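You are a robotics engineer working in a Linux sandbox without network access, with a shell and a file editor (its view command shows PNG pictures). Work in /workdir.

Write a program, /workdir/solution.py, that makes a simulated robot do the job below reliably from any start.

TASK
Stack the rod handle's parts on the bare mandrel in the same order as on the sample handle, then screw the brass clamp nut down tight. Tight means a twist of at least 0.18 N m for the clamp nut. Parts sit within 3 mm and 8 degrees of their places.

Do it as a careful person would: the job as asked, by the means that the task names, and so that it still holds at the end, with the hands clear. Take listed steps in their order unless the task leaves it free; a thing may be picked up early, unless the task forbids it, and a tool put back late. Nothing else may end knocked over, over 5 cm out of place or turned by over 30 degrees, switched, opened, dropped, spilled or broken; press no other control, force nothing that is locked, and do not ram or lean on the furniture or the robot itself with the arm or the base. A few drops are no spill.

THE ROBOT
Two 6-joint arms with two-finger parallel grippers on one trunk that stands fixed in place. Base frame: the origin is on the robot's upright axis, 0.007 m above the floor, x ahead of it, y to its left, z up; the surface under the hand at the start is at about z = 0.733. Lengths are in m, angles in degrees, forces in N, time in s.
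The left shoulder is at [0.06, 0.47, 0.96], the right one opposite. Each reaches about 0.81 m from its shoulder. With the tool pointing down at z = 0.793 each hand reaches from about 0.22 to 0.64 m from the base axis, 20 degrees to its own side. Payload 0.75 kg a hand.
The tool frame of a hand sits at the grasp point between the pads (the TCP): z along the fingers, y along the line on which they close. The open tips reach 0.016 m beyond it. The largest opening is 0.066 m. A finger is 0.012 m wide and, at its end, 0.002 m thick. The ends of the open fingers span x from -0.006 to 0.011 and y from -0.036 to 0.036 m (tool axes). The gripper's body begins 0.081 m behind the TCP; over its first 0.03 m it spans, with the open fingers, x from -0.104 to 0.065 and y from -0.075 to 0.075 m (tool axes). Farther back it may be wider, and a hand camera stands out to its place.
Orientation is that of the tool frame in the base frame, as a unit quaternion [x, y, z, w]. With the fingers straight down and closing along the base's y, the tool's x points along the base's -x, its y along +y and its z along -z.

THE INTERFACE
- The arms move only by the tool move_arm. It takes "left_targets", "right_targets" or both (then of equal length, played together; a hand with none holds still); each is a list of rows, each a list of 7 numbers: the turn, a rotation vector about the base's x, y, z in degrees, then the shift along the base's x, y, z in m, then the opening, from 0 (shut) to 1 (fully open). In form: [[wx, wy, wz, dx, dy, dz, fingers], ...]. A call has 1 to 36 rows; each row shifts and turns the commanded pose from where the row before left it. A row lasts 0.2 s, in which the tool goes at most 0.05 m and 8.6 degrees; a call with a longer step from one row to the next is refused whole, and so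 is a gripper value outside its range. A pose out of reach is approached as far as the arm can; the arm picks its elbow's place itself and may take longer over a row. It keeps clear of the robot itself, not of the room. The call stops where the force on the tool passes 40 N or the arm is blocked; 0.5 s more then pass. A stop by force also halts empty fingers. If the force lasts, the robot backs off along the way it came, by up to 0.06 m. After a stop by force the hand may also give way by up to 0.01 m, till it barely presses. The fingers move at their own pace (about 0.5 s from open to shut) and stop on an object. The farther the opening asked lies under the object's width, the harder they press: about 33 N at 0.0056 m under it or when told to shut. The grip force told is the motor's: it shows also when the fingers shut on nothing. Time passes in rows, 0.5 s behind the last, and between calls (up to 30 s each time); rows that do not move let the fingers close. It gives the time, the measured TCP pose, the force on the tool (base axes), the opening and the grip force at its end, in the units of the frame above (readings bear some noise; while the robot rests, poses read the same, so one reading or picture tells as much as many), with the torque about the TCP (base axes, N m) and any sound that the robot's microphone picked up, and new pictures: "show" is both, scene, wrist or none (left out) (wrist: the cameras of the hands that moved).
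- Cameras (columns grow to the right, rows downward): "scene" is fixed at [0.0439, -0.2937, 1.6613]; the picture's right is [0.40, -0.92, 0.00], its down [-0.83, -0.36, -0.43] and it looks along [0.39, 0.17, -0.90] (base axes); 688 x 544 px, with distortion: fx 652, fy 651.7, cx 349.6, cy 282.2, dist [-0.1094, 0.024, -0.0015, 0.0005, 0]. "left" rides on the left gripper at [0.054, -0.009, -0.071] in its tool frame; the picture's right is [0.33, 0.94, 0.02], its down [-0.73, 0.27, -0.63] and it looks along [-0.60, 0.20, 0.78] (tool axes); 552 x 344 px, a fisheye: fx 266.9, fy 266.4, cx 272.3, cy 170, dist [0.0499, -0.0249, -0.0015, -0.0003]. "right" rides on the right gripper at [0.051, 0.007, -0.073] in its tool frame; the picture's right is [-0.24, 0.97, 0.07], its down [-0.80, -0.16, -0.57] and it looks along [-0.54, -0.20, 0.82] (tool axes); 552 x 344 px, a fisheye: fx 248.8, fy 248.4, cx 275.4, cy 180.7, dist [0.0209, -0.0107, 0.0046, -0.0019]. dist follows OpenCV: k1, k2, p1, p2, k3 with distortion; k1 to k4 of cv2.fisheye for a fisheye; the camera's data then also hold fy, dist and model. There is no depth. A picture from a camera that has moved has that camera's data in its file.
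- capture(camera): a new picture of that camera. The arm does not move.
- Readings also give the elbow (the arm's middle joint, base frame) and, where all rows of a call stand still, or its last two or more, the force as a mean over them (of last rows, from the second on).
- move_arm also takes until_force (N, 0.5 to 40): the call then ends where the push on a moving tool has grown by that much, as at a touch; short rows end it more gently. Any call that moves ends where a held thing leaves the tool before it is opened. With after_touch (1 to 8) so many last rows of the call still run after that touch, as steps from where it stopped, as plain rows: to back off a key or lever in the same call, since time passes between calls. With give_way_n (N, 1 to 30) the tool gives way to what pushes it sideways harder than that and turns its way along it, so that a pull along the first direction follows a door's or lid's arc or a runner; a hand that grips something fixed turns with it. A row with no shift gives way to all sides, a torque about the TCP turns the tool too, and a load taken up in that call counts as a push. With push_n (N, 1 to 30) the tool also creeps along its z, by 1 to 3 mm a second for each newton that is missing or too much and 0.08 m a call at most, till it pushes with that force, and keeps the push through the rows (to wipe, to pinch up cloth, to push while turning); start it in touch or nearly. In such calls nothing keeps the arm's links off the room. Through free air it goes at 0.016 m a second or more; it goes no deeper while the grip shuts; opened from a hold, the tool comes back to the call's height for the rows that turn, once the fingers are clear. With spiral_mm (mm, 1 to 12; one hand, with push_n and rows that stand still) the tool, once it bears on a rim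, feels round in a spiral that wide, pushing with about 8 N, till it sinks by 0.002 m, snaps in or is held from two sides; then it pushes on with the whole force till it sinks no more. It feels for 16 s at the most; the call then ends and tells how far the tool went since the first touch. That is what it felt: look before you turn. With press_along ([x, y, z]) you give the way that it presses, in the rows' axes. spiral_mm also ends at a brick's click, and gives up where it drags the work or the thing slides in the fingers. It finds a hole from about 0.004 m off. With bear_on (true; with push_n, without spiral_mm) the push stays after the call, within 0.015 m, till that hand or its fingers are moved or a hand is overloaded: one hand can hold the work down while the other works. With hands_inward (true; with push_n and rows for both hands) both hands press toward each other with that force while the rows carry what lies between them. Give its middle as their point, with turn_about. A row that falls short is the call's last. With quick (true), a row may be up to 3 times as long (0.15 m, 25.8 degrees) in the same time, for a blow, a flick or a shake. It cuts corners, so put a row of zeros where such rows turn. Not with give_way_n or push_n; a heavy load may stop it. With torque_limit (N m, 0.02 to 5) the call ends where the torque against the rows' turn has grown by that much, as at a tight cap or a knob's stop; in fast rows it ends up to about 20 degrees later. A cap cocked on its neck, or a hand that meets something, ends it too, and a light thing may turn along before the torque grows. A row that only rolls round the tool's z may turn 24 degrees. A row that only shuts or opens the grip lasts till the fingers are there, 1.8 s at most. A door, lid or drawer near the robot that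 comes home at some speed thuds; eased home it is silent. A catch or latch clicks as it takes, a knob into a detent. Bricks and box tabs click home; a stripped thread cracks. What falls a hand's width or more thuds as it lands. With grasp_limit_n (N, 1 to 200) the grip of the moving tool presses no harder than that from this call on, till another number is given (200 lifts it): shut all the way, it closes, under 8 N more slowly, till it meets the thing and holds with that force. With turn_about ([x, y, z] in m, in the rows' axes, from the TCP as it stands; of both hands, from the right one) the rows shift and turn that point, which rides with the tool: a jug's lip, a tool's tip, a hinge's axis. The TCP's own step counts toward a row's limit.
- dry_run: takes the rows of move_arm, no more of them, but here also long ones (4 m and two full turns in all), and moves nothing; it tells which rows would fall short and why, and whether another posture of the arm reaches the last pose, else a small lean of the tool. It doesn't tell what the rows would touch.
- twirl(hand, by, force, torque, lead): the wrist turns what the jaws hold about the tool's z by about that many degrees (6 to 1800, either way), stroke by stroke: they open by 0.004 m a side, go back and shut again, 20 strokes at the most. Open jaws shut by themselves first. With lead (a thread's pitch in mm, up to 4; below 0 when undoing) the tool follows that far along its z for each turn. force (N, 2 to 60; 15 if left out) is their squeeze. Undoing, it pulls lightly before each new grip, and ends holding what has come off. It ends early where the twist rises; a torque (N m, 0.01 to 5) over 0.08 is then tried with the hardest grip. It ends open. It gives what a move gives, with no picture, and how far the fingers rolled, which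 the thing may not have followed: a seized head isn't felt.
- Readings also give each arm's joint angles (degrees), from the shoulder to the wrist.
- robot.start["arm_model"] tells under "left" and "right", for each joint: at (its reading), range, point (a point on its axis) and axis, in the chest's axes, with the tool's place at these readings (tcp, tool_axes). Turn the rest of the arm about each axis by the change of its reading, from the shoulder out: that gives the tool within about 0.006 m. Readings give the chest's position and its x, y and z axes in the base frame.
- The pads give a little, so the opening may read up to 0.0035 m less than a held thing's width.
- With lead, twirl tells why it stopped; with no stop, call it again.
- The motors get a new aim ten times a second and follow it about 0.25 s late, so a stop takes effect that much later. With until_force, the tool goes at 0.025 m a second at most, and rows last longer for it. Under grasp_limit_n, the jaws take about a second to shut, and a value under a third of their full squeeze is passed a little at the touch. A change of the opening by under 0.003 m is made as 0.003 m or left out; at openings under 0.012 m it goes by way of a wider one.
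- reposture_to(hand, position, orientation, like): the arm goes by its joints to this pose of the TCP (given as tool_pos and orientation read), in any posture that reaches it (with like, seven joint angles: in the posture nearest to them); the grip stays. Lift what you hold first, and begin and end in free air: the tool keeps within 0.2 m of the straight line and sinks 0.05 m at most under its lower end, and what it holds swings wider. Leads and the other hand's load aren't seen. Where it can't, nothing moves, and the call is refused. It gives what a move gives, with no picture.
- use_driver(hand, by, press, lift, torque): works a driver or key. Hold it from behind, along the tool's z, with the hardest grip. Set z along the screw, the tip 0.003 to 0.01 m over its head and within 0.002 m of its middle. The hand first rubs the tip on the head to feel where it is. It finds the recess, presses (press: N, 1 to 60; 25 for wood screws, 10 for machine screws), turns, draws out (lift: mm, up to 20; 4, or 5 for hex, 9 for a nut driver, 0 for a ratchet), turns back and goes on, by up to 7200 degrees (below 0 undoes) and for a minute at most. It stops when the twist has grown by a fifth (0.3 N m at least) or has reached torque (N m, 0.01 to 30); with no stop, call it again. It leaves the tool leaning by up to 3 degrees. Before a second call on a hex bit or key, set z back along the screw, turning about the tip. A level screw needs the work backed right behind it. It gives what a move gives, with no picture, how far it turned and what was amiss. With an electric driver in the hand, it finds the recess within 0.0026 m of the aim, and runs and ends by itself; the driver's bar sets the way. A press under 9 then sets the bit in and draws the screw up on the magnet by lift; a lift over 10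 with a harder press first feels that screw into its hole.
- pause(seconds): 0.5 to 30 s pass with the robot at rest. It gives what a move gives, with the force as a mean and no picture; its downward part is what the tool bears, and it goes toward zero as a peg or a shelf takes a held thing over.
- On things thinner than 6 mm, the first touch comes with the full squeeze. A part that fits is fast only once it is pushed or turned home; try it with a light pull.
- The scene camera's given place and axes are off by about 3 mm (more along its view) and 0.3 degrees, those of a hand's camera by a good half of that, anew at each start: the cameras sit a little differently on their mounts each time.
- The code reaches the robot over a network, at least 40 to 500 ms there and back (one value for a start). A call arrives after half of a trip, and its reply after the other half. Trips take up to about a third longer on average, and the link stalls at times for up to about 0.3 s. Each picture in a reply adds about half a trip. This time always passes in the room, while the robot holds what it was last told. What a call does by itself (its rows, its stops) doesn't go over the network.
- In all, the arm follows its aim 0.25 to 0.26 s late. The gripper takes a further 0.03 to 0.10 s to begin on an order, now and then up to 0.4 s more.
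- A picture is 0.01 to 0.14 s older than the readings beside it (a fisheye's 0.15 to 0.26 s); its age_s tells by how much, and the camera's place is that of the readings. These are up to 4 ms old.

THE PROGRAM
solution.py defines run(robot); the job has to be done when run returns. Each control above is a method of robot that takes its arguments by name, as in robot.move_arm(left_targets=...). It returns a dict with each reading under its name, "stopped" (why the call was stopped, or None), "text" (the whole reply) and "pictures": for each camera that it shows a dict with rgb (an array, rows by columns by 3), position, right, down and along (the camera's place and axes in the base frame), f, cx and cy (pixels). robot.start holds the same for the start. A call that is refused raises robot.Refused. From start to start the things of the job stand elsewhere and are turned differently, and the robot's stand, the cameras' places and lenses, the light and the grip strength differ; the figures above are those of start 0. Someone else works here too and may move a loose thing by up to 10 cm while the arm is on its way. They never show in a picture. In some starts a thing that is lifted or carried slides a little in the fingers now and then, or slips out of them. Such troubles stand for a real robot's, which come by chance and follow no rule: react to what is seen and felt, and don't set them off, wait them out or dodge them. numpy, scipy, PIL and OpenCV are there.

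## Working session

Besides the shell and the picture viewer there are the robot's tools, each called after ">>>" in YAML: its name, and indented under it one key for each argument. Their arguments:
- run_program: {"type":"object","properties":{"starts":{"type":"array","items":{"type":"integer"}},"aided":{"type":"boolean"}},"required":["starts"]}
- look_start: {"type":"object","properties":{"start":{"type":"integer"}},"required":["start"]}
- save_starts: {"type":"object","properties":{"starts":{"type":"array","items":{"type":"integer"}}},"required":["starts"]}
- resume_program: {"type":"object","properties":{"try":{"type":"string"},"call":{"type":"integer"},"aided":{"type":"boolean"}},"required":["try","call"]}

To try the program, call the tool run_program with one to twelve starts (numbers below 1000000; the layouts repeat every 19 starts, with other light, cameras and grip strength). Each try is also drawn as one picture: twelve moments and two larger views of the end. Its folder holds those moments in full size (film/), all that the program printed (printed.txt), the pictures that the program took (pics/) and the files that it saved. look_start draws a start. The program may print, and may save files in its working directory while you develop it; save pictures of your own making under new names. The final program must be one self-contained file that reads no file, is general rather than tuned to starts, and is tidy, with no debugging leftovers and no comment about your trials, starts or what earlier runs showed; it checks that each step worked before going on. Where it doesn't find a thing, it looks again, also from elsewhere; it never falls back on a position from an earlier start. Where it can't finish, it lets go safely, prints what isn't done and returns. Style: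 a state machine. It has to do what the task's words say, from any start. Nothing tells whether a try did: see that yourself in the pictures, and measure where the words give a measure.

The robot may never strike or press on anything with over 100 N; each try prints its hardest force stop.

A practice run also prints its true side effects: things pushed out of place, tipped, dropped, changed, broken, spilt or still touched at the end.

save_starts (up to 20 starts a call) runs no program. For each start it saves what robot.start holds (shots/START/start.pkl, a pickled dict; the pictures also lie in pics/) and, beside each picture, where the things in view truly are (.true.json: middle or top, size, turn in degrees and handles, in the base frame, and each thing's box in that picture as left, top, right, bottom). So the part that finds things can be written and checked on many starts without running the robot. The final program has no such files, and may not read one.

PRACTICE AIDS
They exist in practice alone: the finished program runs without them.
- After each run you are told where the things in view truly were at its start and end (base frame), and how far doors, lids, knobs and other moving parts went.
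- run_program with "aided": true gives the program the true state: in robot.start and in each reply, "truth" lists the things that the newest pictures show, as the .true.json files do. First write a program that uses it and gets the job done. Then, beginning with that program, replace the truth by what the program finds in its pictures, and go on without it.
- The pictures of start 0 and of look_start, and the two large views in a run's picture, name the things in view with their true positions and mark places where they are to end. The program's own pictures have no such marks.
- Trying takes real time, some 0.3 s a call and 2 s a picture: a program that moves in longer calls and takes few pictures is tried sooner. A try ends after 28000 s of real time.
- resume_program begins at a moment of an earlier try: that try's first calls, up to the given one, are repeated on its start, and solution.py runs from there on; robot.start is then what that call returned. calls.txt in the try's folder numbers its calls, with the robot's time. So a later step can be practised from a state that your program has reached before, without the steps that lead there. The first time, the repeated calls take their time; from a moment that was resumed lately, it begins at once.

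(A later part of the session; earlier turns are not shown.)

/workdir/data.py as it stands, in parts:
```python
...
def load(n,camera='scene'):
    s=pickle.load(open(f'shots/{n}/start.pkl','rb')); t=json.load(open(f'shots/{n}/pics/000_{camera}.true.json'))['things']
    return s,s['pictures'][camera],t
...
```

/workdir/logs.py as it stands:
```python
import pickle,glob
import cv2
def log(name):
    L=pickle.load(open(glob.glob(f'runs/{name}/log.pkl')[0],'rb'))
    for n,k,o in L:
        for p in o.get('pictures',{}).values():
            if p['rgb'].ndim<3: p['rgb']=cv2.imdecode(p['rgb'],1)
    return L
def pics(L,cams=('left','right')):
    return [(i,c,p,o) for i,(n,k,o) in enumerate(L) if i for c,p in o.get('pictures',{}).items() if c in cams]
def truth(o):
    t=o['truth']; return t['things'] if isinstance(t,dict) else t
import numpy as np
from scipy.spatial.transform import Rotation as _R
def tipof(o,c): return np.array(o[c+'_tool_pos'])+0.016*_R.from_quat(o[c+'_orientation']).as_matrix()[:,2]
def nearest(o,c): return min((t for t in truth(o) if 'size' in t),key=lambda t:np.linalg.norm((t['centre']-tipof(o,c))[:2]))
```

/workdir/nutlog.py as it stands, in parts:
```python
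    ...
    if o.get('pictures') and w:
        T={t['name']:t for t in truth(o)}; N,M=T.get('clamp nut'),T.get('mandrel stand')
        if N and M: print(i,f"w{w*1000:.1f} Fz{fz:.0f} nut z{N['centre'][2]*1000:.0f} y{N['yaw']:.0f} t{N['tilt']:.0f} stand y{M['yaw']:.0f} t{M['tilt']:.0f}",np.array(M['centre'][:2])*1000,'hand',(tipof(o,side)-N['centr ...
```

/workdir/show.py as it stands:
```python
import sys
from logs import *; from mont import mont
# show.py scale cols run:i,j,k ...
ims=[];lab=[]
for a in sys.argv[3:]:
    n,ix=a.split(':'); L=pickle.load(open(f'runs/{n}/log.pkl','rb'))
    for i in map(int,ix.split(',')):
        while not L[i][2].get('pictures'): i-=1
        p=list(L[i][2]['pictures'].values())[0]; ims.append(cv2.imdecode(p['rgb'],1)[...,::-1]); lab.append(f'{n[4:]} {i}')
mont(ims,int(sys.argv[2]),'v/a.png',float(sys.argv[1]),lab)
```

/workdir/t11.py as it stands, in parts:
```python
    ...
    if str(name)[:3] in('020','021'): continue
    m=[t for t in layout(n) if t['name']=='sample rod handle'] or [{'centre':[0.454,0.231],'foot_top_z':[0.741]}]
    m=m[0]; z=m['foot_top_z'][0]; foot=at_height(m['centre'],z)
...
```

View /workdir/v/a.png

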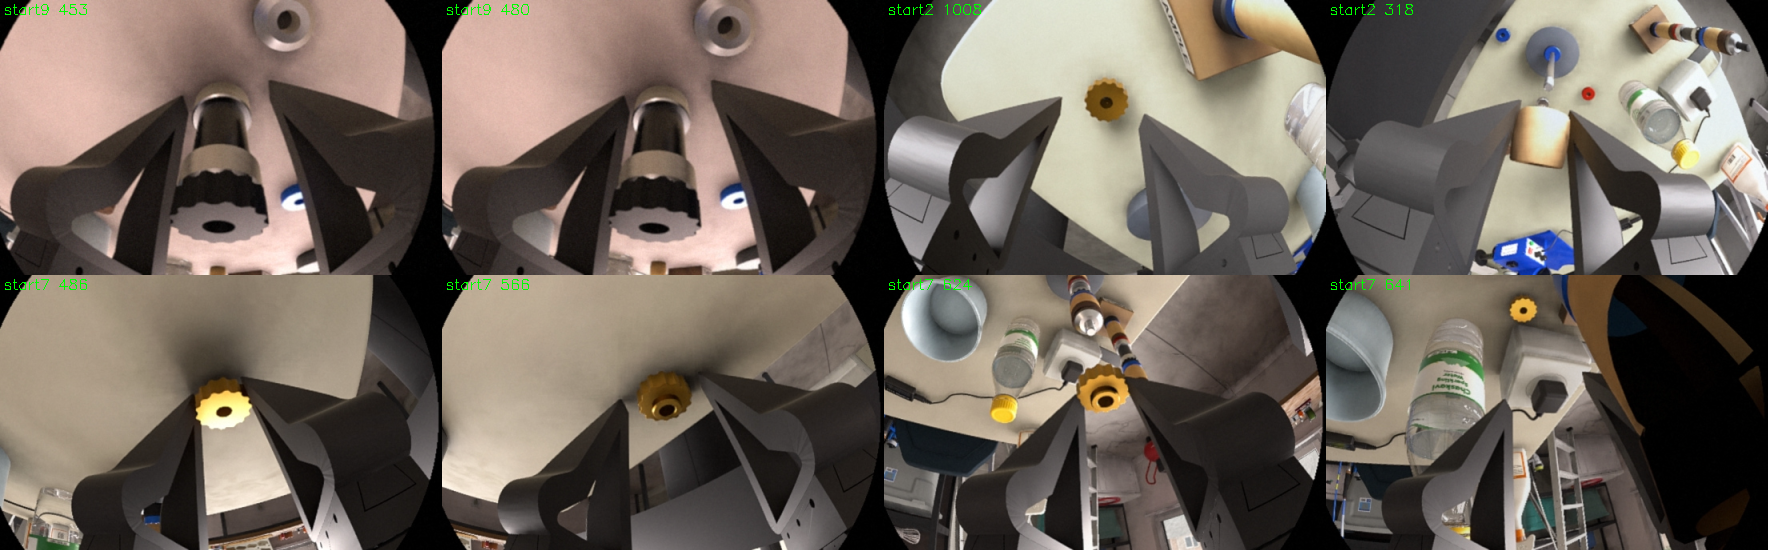

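```bash
cd /workdir && grep -h -E " top 0.[78]" runs/028_start{1,7,5}/notes.txt | tr -s ' ' | tr '\n' ';'; python show.py 0.8 4 028_start1:117,119,120,327 028_start7:359,361 028_start5:318,531
```

```text
119 top 0.88 0.0;327 top 0.79 0.05;361 top 0.79 0.26;318 top 0.81 0.0;579 top 0.79 0.81;
```

View /workdir/v/a.png

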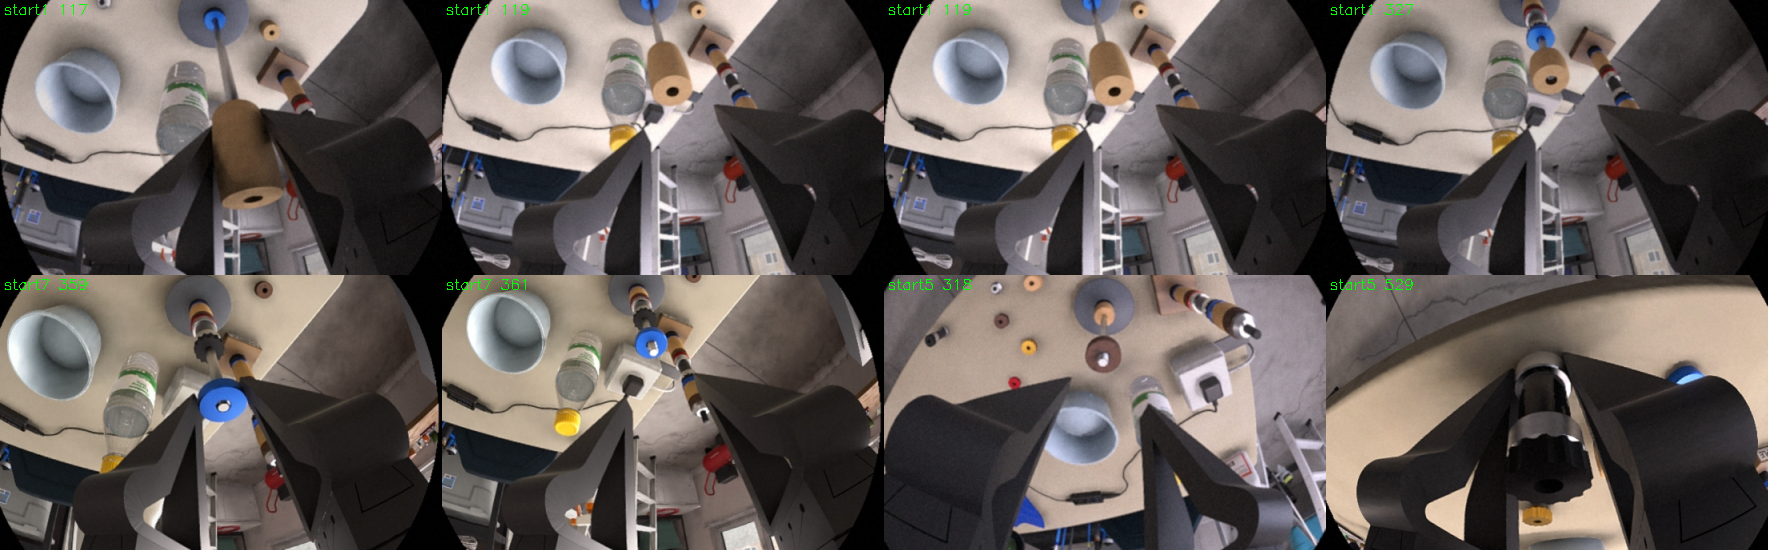

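```bash
cd /workdir && export OMP_NUM_THREADS=1 && cat > t15.py <<'E'
from logs import *; import numpy as np
for name,A in (('028_start1',(117,325)),('028_start7',(359,)),('028_start5',(316,))):
    L=pickle.load(open(f'runs/{name}/log.pkl','rb'))
    for a in A:
      for i in range(a,a+42):
        o=L[i][2]
        if 'heard' in o['text']: print(i,'THUD',end=' ')
        if not o.get('pictures'): continue
        M=[t for t in truth(o) if t['name']=='mandrel stand']
        if not M: continue
        M=M[0]; P=[t for t in truth(o) if 'size' in t and t is not M and np.hypot(*np.subtract(t['centre'],M['centre'])[:2])<0.004 and t['foot_top_z'][0]<M['foot_top_z'][1]-0.004]
        if P: t=max(P,key=lambda t:t['centre'][2]); print(f"{i}(+{o['time_s']-L[a][2]['time_s']:.0f}s):{(t['foot_top_z'][0]-M['foot_top_z'][1])*1000:.0f}/t{t['tilt']:.0f}",end=' ')
      print()
E
python t15.py
```

```text
117(+0s):-15/t2 119(+4s):-18/t0 Traceback (most recent call last):
  File "/workdir/t15.py", line 12, in <module>
    if P: t=max(P,key=lambda t:t['centre'][2]); print(f"{i}(+{o['time_s']-L[a][2]['time_s']:.0f}s):{(t['foot_top_z'][0]-M['foot_top_z'][1])*1000:.0f}/t{t['tilt']:.0f}",end=' ')
                                                              ~^^^^^^^^^^
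KeyError: 'time_s'
```

```bash
cd /workdir && wc -l head.py src/*.py && cat head.py src/10_geometry.py src/20_vision.py
```

```text
    9 head.py
   62 src/10_geometry.py
  208 src/20_vision.py
   57 src/22_sample.py
  123 src/25_fit.py
  219 src/28_arm.py
   81 src/30_room.py
  577 src/40_job.py
   13 src/50_run.py
 1349 total
from collections import Counter
from functools import cache, reduce
from operator import itemgetter

import cv2
import numpy as np
from scipy.ndimage import distance_transform_edt
from scipy.spatial.transform import Rotation

# ---------------------------------------------------------------- geometry

UP = np.array([0.0, 0.0, 1.0])
DOWN = np.diag([-1.0, 1.0, -1.0])

first = itemgetter(0)


def unit(v):
    return v / np.linalg.norm(v, axis=-1, keepdims=True)


def rot(axis, angle):
    """Rotation matrices about one of the coordinate axes."""
    angle = np.asarray(angle, float)
    m = np.zeros(angle.shape + (3, 3))
    i, j = (axis + 1) % 3, (axis + 2) % 3
    m[..., axis, axis] = 1
    m[..., i, i] = m[..., j, j] = np.cos(angle)
    m[..., j, i] = np.sin(angle)
    m[..., i, j] = -np.sin(angle)
    return m


def turn(rotvec):
    return Rotation.from_rotvec(rotvec).as_matrix()


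def rotvec(matrix):
    return Rotation.from_matrix(matrix).as_rotvec()


def attitude(heading, tilt):
    """Tool axes with the fingers leaning from straight down towards `heading` (degrees)."""
    return rot(2, np.radians(heading)) @ rot(1, -np.radians(tilt)) @ DOWN


def way_of(axes, ahead):
    """The heading, within half a turn of `ahead`, and the tilt of these tool axes."""
    _, y, z = axes.T
    swing = (np.degrees(np.arctan2(-y[0], y[1])) - ahead + 180) % 360 - 180
    return np.array([ahead + swing, np.degrees(np.arcsin(np.cross(y, UP) @ z))])


def sideways(axis):
    """Two unit vectors square to `axis` and to each other."""
    return np.linalg.svd(axis[None])[2][1:]


def swing_onto(a, b):
    """The smallest rotation that takes the direction `a` to `b`."""
    return Rotation.align_vectors([b], [a])[0].as_matrix()


def at_height(xy, z):
    xy = np.asarray(xy, float)[..., :2]
    return np.concatenate([xy, np.broadcast_to(z, xy.shape[:-1])[..., None]], -1)


def apart(a, b):
    """Horizontal distance."""
    return np.linalg.norm(np.asarray(a)[..., :2] - np.asarray(b)[..., :2], axis=-1)


# ---------------------------------------------------------------- what things look like

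# Colours as logs of (brightness against the table's, red/green and blue/green against the robot's grey): mean, spread.
COLOURS = {
    "table": ((-0.05, 0.0, 0.0), (0.22, 0.025, 0.03)),
    "black": ((-1.05, 0.0, 0.0), (0.27, 0.04, 0.06)),
    "blue": ((-0.65, -0.6, 0.6), (0.45, 0.22, 0.2)),
    "red": ((-0.85, 1.15, 0.0), (0.45, 0.3, 0.28)),
    "cork": ((0.02, 0.17, -0.32), (0.22, 0.05, 0.07)),
    "dull cork": ((-0.35, 0.185, -0.33), (0.3, 0.05, 0.08)),
    "burl": ((-0.7, 0.215, -0.14), (0.2, 0.05, 0.06)),
    "brass": ((-0.5, 0.21, -0.76), (0.45, 0.07, 0.2)),
    "silver": ((-0.12, 0.0, -0.02), (0.35, 0.03, 0.04)),
    "slate": ((-0.38, -0.05, 0.06), (0.17, 0.03, 0.04)),
    "wood": ((-0.44, 0.19, -0.22), (0.2, 0.045, 0.06)),
    "yellow": ((-0.1, 0.1, -0.76), (0.28, 0.09, 0.2)),
}
SHADES, SHADE_SPREAD = (-0.5, -0.15, 0.2), np.float32([0.05, 0.015, 0.015])  # what an upright face may add to these
RIVALS = {"cork": ["brass", "burl"], "dull cork": ["brass"], "burl": ["black", "cork"], "brass": ["cork"], "yellow": ["cork"], "black": ["burl"]}

# Turned outlines from the foot up: (height mm, radius mm, colour from there to the next point).
OUTLINES = {
    "butt ring": [(0, 13.5, "black"), (2, 14.8, "black"), (11, 14.8, "black"), (14, 13, "black")],
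    "blue ring": [(0, 13.5, "blue"), (0.7, 14, "blue"), (7.3, 14, "blue"), (8, 13.5, "blue")],
    "red ring": [(0, 13.5, "red"), (0.7, 14, "red"), (7.3, 14, "red"), (8, 13.5, "red")],
    "burl ring": [(0, 13.5, "burl"), (0.7, 14, "burl"), (11.3, 14, "burl"), (12, 13.5, "burl")],
    "long cork": [(0, 13, "dull cork"), (12, 13.9, "dull cork"), (24, 14.2, "dull cork"), (36, 13.9, "dull cork"), (48, 13, "cork")],
    "short cork": [(0, 13, "dull cork"), (6.5, 13.9, "dull cork"), (13, 14.2, "dull cork"), (19.5, 13.9, "dull cork"), (26, 13, "cork")],
    "reel seat": [(0, 12.5, "silver"), (10, 12.5, "silver"), (13, 9.5, "black"), (38, 9.5, "silver"), (41, 12.5, "silver"),
                  (50, 12.5, "black"), (60, 12.7, "black")],
    "winding check": [(0, 12, "silver"), (2, 12, "silver"), (10, 7.5, "silver")],
    "clamp nut": [(5, 14.5, "brass"), (15, 14.5, "brass")],
    "stand": [(0, 50, "black"), (18, 50, "slate")],
    "sample": [(0, 43, "wood"), (21, 43, "wood")],
    "blank": [(0, 4, "black"), (12, 4, "black")],
    "rod": [(-30, 4, "steel"), (-21, 4, "thread"), (-1.4, 4, "thread"), (0, 3.05, "steel")],
    "tip": [(-13, 4, "thread"), (-1.4, 4, "thread"), (0, 3.05, "steel")],
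    "bottle": [(203, 16, "yellow"), (216, 16, "yellow")],
}
STOCK = ["butt ring", "blue ring", "blue ring", "red ring", "burl ring", "burl ring",
         "long cork", "short cork", "reel seat", "winding check"]
NUT = "clamp nut"
LOOSE = sorted(set(STOCK)) + [NUT]
BORE = 0.0045
FLUTES, FLUTE_DEPTH = 14, 0.052  # round the nut's rim; as a share of its radius
MANDREL, STACK_BASE = 0.242, 0.021


def outline(kind, scale):
    """Heights and radii in metres."""
    return np.array([point[:2] for point in OUTLINES[kind]]).T * (1 if kind == "bottle" else scale) / 1000


def circle(count, start=0.0, end=2 * np.pi):
    angle = start + (np.arange(count) + 0.5) / count * (end - start)
    return np.stack([np.cos(angle), np.sin(angle), 0 * angle], -1)


def grid(centre, reach, step):
    """Points of a level square grid."""
    x, y = (np.arange(-r, r + step / 2, step) for r in np.broadcast_to(reach, 2))
    return centre + at_height(np.stack(np.meshgrid(x, y, indexing="ij"), -1), 0.0)


class View:
    """A picture with its camera."""

    def __init__(self, picture):
        self.data = picture
        self.pos = np.array(picture["position"])
        self.axes = np.array([picture["right"], picture["down"], picture["along"]]).T
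        self.rgb = np.asarray(picture["rgb"], np.float32)
        self.tones, self.bare, self.grey, self.maps = None, None, None, {}

    def swing(self, rotation, pivot):
        """Correct the camera's pose by a rotation about `pivot`."""
        self.pos, self.axes = pivot + rotation @ (self.pos - pivot), rotation @ self.axes
        return self

    def project(self, points):
        x, y, z = np.moveaxis((points - self.pos) @ self.axes, -1, 0)
        k = self.data["dist"]
        if self.data["model"] == "fisheye":
            r = np.hypot(x, y) + 1e-12
            t = np.arctan2(r, z)
            gain = t * (1 + t**2 * np.polyval(k[::-1], np.minimum(t**2, 2.0))) / r
            a, b = x * gain, y * gain
        else:
            x, y = x / z, y / z
            r2 = x * x + y * y
            gain = 1 + r2 * (k[0] + r2 * (k[1] + r2 * k[4]))
            a = x * gain + 2 * k[2] * x * y + k[3] * (r2 + 2 * x * x)
            b = y * gain + 2 * k[3] * x * y + k[2] * (r2 + 2 * y * y)
        return np.stack([self.data["f"] * a + self.data["cx"], self.data["fy"] * b + self.data["cy"]], -1)

    def sighted(self, point, z):
        """The point at height `z` that the camera sees in the same direction as `point`."""
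        return self.pos + (point - self.pos) * (z - self.pos[2]) / (point[2] - self.pos[2])

    @staticmethod
    def pick(image, pixels):
        """The image's values at these pixels; zero outside it."""
        flat = pixels.reshape(-1, 2).astype(np.float32)
        rows = np.pad(flat, ((0, 1024 - len(flat) % 1024), (0, 0))).reshape(-1, 1024, 2)
        values = cv2.remap(image, rows, None, cv2.INTER_LINEAR)
        return values.reshape((-1,) + image.shape[2:])[:len(flat)].reshape(pixels.shape[:-1] + image.shape[2:])

    def balance(self, table_points):
        """Find the bare table, whose colour is the main bright one at these points, and relate all colours to it."""
        r, g, b = np.moveaxis(np.log(cv2.GaussianBlur(self.rgb, (0, 0), 0.8) + 12), -1, 0)
        tones = np.stack([(r + g + b) / 3, r - g, b - g], -1)
        seen = self.pick(cv2.blur(tones, (3, 3)), self.project(table_points)).reshape(-1, 3)
        seen = seen[seen[:, 0] > np.percentile(seen[seen[:, 0] > 0, 0], 90) - 0.35]
        seen = seen[::len(seen) // 600 + 1]
        alike = np.linalg.norm(seen[:, None, 1:] - seen[:, 1:], axis=-1) < 0.03
        tones = tones - np.median(seen[alike[alike.sum(1).argmax()]], 0)
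        slope = np.hypot(*np.gradient(cv2.GaussianBlur(tones, (0, 0), 0.8), axis=(0, 1))).max(-1)
        plain = (slope < 0.022) & (np.hypot(tones[..., 1], tones[..., 2]) < 0.11) & (tones[..., 0] > -0.7)
        count, regions = cv2.connectedComponents(cv2.erode(plain.astype(np.uint8), None), connectivity=4)
        size = np.bincount(regions.ravel())
        light, red, blue = (np.bincount(regions.ravel(), tones[..., i].ravel()) / size for i in range(3))
        bare = ((np.arange(count) > 0) & (size > 400) & (light > -0.3) & (np.hypot(red, blue) < 0.055))[regions].astype(np.float32)
        for width in (301, 91):
            tones -= cv2.blur(bare[..., None] * tones, (width, width)) / (cv2.blur(bare, (width, width)) + 0.02)[..., None]
        self.tones, self.bare = tones, cv2.dilate(bare.astype(np.uint8), None, iterations=2)
        self.grey = np.median(tones[(tones[..., 0] < -0.45) & (g > 3.5)], 0) * np.float32([0, 1, 1])

    def density(self, colour):
        mean, spread = np.float32(COLOURS[colour])
        return np.exp(-0.5 * (((self.tones - mean - self.grey * (colour != "table")) / spread) ** 2).sum(-1))

    def share(self, colour, points):
        """How well the picture has this colour at a set of points, from 0 to 1. Points outside it count little."""
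        if colour not in self.maps:
            own = self.density(colour)
            rival = sum(self.density(other) for other in RIVALS.get(colour, ()))
            rival = rival + (colour != "table") * 3 * self.density("table")
            self.maps[colour] = np.stack([own / (own + rival + np.float32(0.02)), np.ones_like(own)], -1)
        share, seen = np.moveaxis(self.pick(self.maps[colour], self.project(points)).mean(-2), -1, 0)
        return share / (0.1 + 0.9 * seen)

    def around(self, feet, shape):
        """`shape` placed on each foot, turned so that its x points to the camera."""
        x = unit(at_height(self.pos - feet, 0.0) + 1e-9)[..., None, :]
        return feet[..., None, :] + shape[:, :1] * x + shape[:, 1:2] * np.cross(UP, x) + shape[:, 2:] * UP

    def cover(self, mask, foot, radius, height):
        """Mark an upright cylinder's pixels in `mask`."""
        rims = np.concatenate([foot + circle(16) * radius + z * UP for z in (0, height)])
        cv2.fillConvexPoly(mask, cv2.convexHull(self.project(rims).round().astype(np.int32)), 1)

    def likeness(self, kind, feet, scale):
        """How well an upright thing of this kind standing at each of `feet` explains the picture."""
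        z, r = outline(kind, scale)
        colours = [point[2] for point in OUTLINES[kind]]
        distance = np.linalg.norm(self.pos - feet, axis=-1)
        steep, slant = (self.pos[2] - feet[:, 2]) / distance, apart(self.pos, feet) / distance
        blur = max(0.0025, 2.2 * distance.mean() / self.data["f"])

        def mean(colour, shape):
            return self.share(colour, self.around(feet, shape))

        face = np.concatenate([circle(10) * (BORE + (r[-1] - BORE) * k) for k in (0.4, 0.7)]) + z[-1] * UP
        area = steep * np.pi * r[-1] ** 2
        inside = area * mean(colours[-1], face)
        deep = np.array([blur / max(steep.mean(), 0.5), blur, 0])
        before, behind = circle(6, -1.5, 1.5), circle(6, 1.64, 4.64)
        spill = [mean(colours[0], before * (r[0] + deep) + z[0] * UP),
                 mean(colours[-1], behind * (r.max() + deep) + z[-1] * UP)]
        for i in range(len(z) - 1):
            at = (np.arange(4) + 0.5) / 4
            zs, rs = z[i] + at * (z[i + 1] - z[i]), r[i] + at * (r[i + 1] - r[i])
            band = (r[i] + r[i + 1]) * (slant * (z[i + 1] - z[i]) + np.pi * steep * max(r[i] - r[i + 1] - 0.002, 0))
            inside = inside + band * mean(colours[i], np.concatenate([circle(4, -1.1, 1.1) * b + a * UP for a, b in zip(zs, rs)]))
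            area = area + band
        score = inside / area * (1 - np.mean(spill, 0)) * (1 - 0.3 * np.max(spill, 0))
        if kind != "bottle":
            ground = np.concatenate([before * (r[0] + 2 * deep), behind * (r.max() + 2 * deep) + z[-1] * UP])
            score = score * np.clip(0.3 + 1.1 * mean("table", ground), 0, 1)
        if kind != "stand":
            light = np.ascontiguousarray(self.tones[..., 0])
            hole = self.pick(light, self.project(self.around(feet, circle(4) * BORE * 0.4 + z[-1] * UP))).mean(-1)
            top = self.pick(light, self.project(self.around(feet, face))).mean(-1)
            if colours[-1] in ("cork", "silver"):
                score = score * np.clip(0.35 + 2 * (top - hole), 0.2, 1)
            elif colours[-1] == "black":
                score = score * np.clip(0.85 + 2 * (top - hole), 0.4, 1)
            elif kind == "bottle":
                score = score * np.clip(1.2 - 3 * (top - hole), 0.2, 1)
        return score

    def search(self, kind, feet, scale, least=0.3):
        """Places among `feet` where this kind of thing seems to stand, best first, with their scores."""
        feet = feet.reshape(-1, 3)
        z, r = outline(kind, scale)
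        feet = feet[self.share(OUTLINES[kind][-1][2], feet[:, None] + circle(3) * 0.72 * r[-1] + z[-1] * UP) > 0.25]
        if not len(feet):
            return []
        score, found = self.likeness(kind, feet, scale), []
        while score.max() > least and len(found) < 6:
            best = score.argmax()
            near = apart(feet, feet[best]) < 1.5 * r.max()
            weight = np.maximum(score - 0.93 * score[best], 0) * near
            found.append((float(score[best]), weight @ feet / weight.sum()))
            score = score * ~near
        return found
```

```bash
cd /workdir && cat src/22_sample.py src/25_fit.py
```

```text
# ---------------------------------------------------------------- the sample handle


def read_handle(view, foot, scale):
    """Lay the parts end to end, in any order, between the wooden block at `foot` and the bare end of the rod blank.

    Returns how well the best stack explains the picture, and its parts from the bottom up.
    """
    steps = sum(OUTLINES[kind][-1][0] for kind in STOCK) // 2  # of 2 mm
    aside = np.cross(UP, unit(at_height(foot - view.pos, 0.0)))
    shift, lean = grid(np.zeros(3), (0.0105, 0.028), 0.0035).reshape(-1, 3, 1)[:, :2].swapaxes(0, 1)
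    rises = np.arange(-6, steps + 36)[:, None, None] * 0.002 * (scale * UP + 4 * lean * aside)[:, None, None]
    skin, beyond = (view.project(view.around(foot + shift * aside, shape)[:, None] + rises)
                    for shape in (circle(3, -1.1, 1.1) * 0.0125, circle(2) * 0.019))
    tones = view.pick(view.tones, skin)
    blends_in = np.exp(-np.square((tones[:, :, 1:2] - view.pick(view.tones, beyond)) / (0.3, 0.08, 0.08)).sum(-1)).min(-1)
    tones = tones - view.grey - np.float32([[[[[shade, 0, 0]]]] for shade in SHADES])
    misfit = {colour: np.log1p(np.square((tones - mean) / (spread + SHADE_SPREAD)).sum(-1) / 4) for colour, (mean, spread) in COLOURS.items()}
    glare = view.pick(view.rgb, skin)[..., 0] > 0.9 * np.percentile(view.rgb[..., 0], 99)
    misfit["dull cork"][:, glare], misfit["silver"][:, glare] = 0.25, 0.8

    @cache
    def summed(kind, colour):
        values = misfit[colour].min(-1) if kind == "blank" else misfit[colour].mean(-1) + 0.6 * blends_in * (kind in STOCK)
        return np.cumsum(np.concatenate(values) - 0.6, 1, np.float32)

    @cache
    def alone(kind, length):
        """The cost of one part of this length, for each line and from each level up."""
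        points, count = OUTLINES[kind], rises.shape[1] - length
        marks = [round(length * z / points[-1][0]) for z, _, _ in points]
        bands = [summed(kind, colour)[:, b:b + count] - summed(kind, colour)[:, a:a + count] for (_, _, colour), a, b in zip(points, marks, marks[1:])]
        return sum(bands) + 15 * (2 * length / points[-1][0] - 1) ** 2

    def options(parts):
        """The ways to begin a stack of `parts`: its cost, its lowest part, that one's length, the rest."""
        for kind in {"sample"} & set(parts) or set(parts) - {"blank"} or parts:
            rest = parts[:parts.index(kind)] + parts[parts.index(kind) + 1:]
            for length in {round(OUTLINES[kind][-1][0] * k / 2) for k in (0.85, 0.93, 1, 1.07, 1.15)}:
                cost = alone(kind, length) + least(rest)[:, length:]
                yield np.pad(cost, ((0, 0), (0, length)), constant_values=np.inf), kind, length, rest

    @cache
    def least(parts):
        return reduce(np.minimum, map(first, options(parts))) if parts else 0 * summed("sample", "wood")

    parts, order = ("sample", *STOCK, "blank"), []
    costs = least(parts)[:, :12]
    line, level = np.unravel_index(costs.argmin(), costs.shape)
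    while parts:
        _, kind, length, parts = min(options(parts), key=lambda option: option[0][line, level])
        order.append(kind)
        level += length
    least.cache_clear()
    return 0.4 - float(costs.min()) / steps, order[1:-1]


# ---------------------------------------------------------------- exact poses from edges


class Edges:
    """The colour edges of a view, and the poses of turned things that fit them."""

    def __init__(self, view, scale):
        self.view, self.scale = view, scale
        self.phase = 0.0  # of the nut's flutes
        rgb = cv2.GaussianBlur(view.rgb, (0, 0), 0.7)
        grey = rgb.mean(-1, keepdims=True)
        level = cv2.GaussianBlur(grey, (0, 0), 6)[..., None] + 40
        channels = np.concatenate([grey, 1.5 * cv2.GaussianBlur(rgb[..., ::2] - grey, (0, 0), 0.7)], -1)
        self.slopes = [cv2.Sobel(channels, cv2.CV_32F, *order, scale=1 / 8) / level for order in ((1, 0), (0, 1))]

    def contour(self, kind, foot, axis):
        """Points and tangents of the edges that a thing shows to the camera, evenly spread over the picture."""
        z, r = outline(kind, self.scale)
        colours = [point[2] for point in OUTLINES[kind]]
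        high = (self.view.pos - foot) @ axis
        x = unit(self.view.pos - foot - high * axis)
        far = (self.view.pos - foot) @ x
        limb = (r[:-1] + np.diff(r) / np.diff(z) * (high - z[:-1])) / far  # cosine at which each band turns away
        limbs, ring = np.concatenate([[2.0], limb, [-2.0]]), circle(96)
        arcs = [(ring, BORE * self.scale, z[-1])] * (kind in LOOSE)
        for i in reversed(range(int(z[0] < 0), len(z))):
            below, above = ring[:, 0] > limbs[i], ring[:, 0] > limbs[i + 1]
            crease = colours[i] != colours[i - 1] or (i == len(z) - 1 and z[i] - z[i - 1] > 0.003)
            arcs.append((ring[(below != above) | (above & crease)], r[i], z[i]))
        points = [arc * radius + height * UP for arc, radius, height in arcs]
        tangents = [np.cross(UP, arc) for arc, _, _ in arcs]
        for i in np.flatnonzero(abs(limb) < 1):
            at = np.arange(0.0005, z[i + 1] - z[i], 0.001)[:, None] / (z[i + 1] - z[i])
            for sign in (-1, 1):
                out = np.array([limb[i], sign * np.sqrt(1 - limb[i] ** 2), 0])
                a, b = out * r[i] + z[i] * UP, out * r[i + 1] + z[i + 1] * UP
                points.append(a + at * (b - a))
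                tangents.append(0 * at + unit(b - a))
        points, tangents = np.concatenate(points), np.concatenate(tangents)
        sight = np.array([far, 0, high]) - points
        crossing = points[:, None] + sight[:, None] * ((z - points[:, 2:]) / sight[:, 2:])[..., None]
        seen = ~((z > points[:, 2:] + 0.001) & (apart(crossing, np.zeros(2)) < r - 0.0001)).any(1)
        if kind == "clamp nut":
            seen &= tangents[:, 2] == 0
            out = at_height(points, 0.0) * (apart(points, np.zeros(2)) > 2 * BORE)[:, None] * FLUTE_DEPTH
            wave = FLUTES * np.arctan2(points[:, 1:2], points[:, :1]) + self.phase
            points, tangents = points + out * np.cos(wave), tangents - out * np.sin(wave) * FLUTES / r[-1]
        frame = np.array([x, np.cross(axis, x), axis])
        points, tangents = foot + points[seen] @ frame, tangents[seen] @ frame
        pixels = self.view.project(points)
        inside = ((pixels > 1) & (pixels < np.array(self.view.rgb.shape[1::-1]) - 2)).all(1, keepdims=True)
        even = np.unique(pixels // 2 * inside, axis=0, return_index=True)[1]
        return points[even], tangents[even]

    def across(self, points, tangents):
        """Pixels of edge points and the unit normals of the edges there."""
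        pixels = self.view.project(points)
        along = unit(self.view.project(points + 1e-4 * tangents) - pixels)
        return pixels, along[..., ::-1] * [1, -1]

    def strength(self, pixels, normals):
        """How clear an edge with these normals is at these pixels, from 0 to 1."""
        dx, dy = (View.pick(slope, pixels) for slope in self.slopes)
        nx, ny = normals[..., :1], normals[..., 1:]
        slope = np.sqrt(np.maximum(((dx * nx + dy * ny) ** 2 - 2 * (dx * ny - dy * nx) ** 2).sum(-1), 0))
        return slope / (slope + 0.02)

    def nearest(self, pixels, normals, spread):
        """For each point the distance along its normal to the likeliest edge, and that edge's strength."""
        steps = np.arange(-2.5 * spread - 1, 2.5 * spread + 1.1, 0.5)
        profile = self.strength(pixels[:, None] + steps[:, None] * normals[:, None], normals[:, None])
        profile = cv2.GaussianBlur(profile / (1 - profile), (5, 1), 1.0)
        before, here, after = profile[:, :-2], profile[:, 1:-1], profile[:, 2:]
        clear = here / (1 + here) * ((here >= before) & (here > after))
        best = np.arange(len(pixels)), (clear**2 * np.exp(-0.5 * (steps[1:-1] / spread) ** 2)).argmax(1)
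        shift = 0.25 * (after - before)[best] / np.maximum(2 * here - before - after, 1e-6)[best]
        return steps[1:-1][best[1]] + np.clip(shift, -0.25, 0.25), clear[best]

    def score(self, kind, foot, axis, shifts):
        """For each shift of a thing: how much of its contour lies on edges while its top face stays plain."""
        points, tangents = self.contour(kind, foot, axis)
        normals = self.across(points, tangents)[1]
        z, r = outline(kind, self.scale)
        inner = BORE * self.scale * (kind in LOOSE)
        face = foot + z[-1] * axis + circle(8)[:, :2] @ sideways(axis) * (inner + r[-1]) * 0.48
        streaks = self.across(face, axis)[1]
        return np.concatenate([(self.strength(self.view.project(points + batch), normals) ** 2).mean(-1)
                               - 0.3 * (self.strength(self.view.project(face + batch), streaks) ** 2).mean(-1)
                               for batch in np.array_split(shifts[:, None], len(shifts) // 500 + 1)])

    def slide(self, kind, foot, axis, shifts):
        """The best of these shifts of a thing: its score and its foot."""
        shifts = shifts.reshape(-1, 3)
        score = self.score(kind, foot, axis, shifts)
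        return score.max(), foot + shifts[score.argmax()]

    def fit(self, kind, foot, axis, lean, rise=0.1, spreads=(3, 3, 2, 2, 1.4, 1, 1, 1)):
        """Refine a pose that is known to `lean` (radians) and `rise` (m): foot, axis, share of edges that agree."""
        first_foot, first_axis = foot, axis
        prior = np.diag(np.array([0.1, 0.1, rise, lean, lean]) ** -2.0)
        for spread in spreads:
            points, tangents = self.contour(kind, foot, axis)
            pixels, normals = self.across(points, tangents)
            gap, clear = self.nearest(pixels, normals, spread)
            sides = sideways(axis)
            moves = [*np.eye(3), *(np.cross(np.cross(axis, side), points - foot) for side in sides)]
            slopes = np.array([((self.view.project(points + 1e-5 * move) - pixels) * normals).sum(-1) for move in moves]).T / 1e-5
            pull, step = prior @ np.concatenate([first_foot - foot, sides @ (first_axis - axis)]), np.zeros(5)
            for width in (1.0, 0.6, 0.4):
                weight = clear**2 / (1 + ((gap - slopes @ step) / (width * spread)) ** 2)
                step = np.linalg.solve(slopes.T * weight @ slopes + prior, slopes.T @ (weight * gap) + pull)
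            foot, axis = foot + step[:3], unit(axis + step[3:] @ sides)
        return foot, axis, float(np.mean((abs(gap - slopes @ step) < 1) & (clear > 0.4)))

    def follow(self, kind, foot, axis, reach):
        """Find a thing again within `reach` of where it is expected."""
        tried = []
        for self.phase in np.arange(10 if kind == "clamp nut" else 1) * np.pi / 5:
            tried.append((*self.slide(kind, foot, axis, grid(np.zeros(3), reach, 0.0005)), self.phase))
        _, foot, self.phase = max(tried, key=lambda option: option[0])
        return self.fit(kind, foot, axis, lean=0.05)
```

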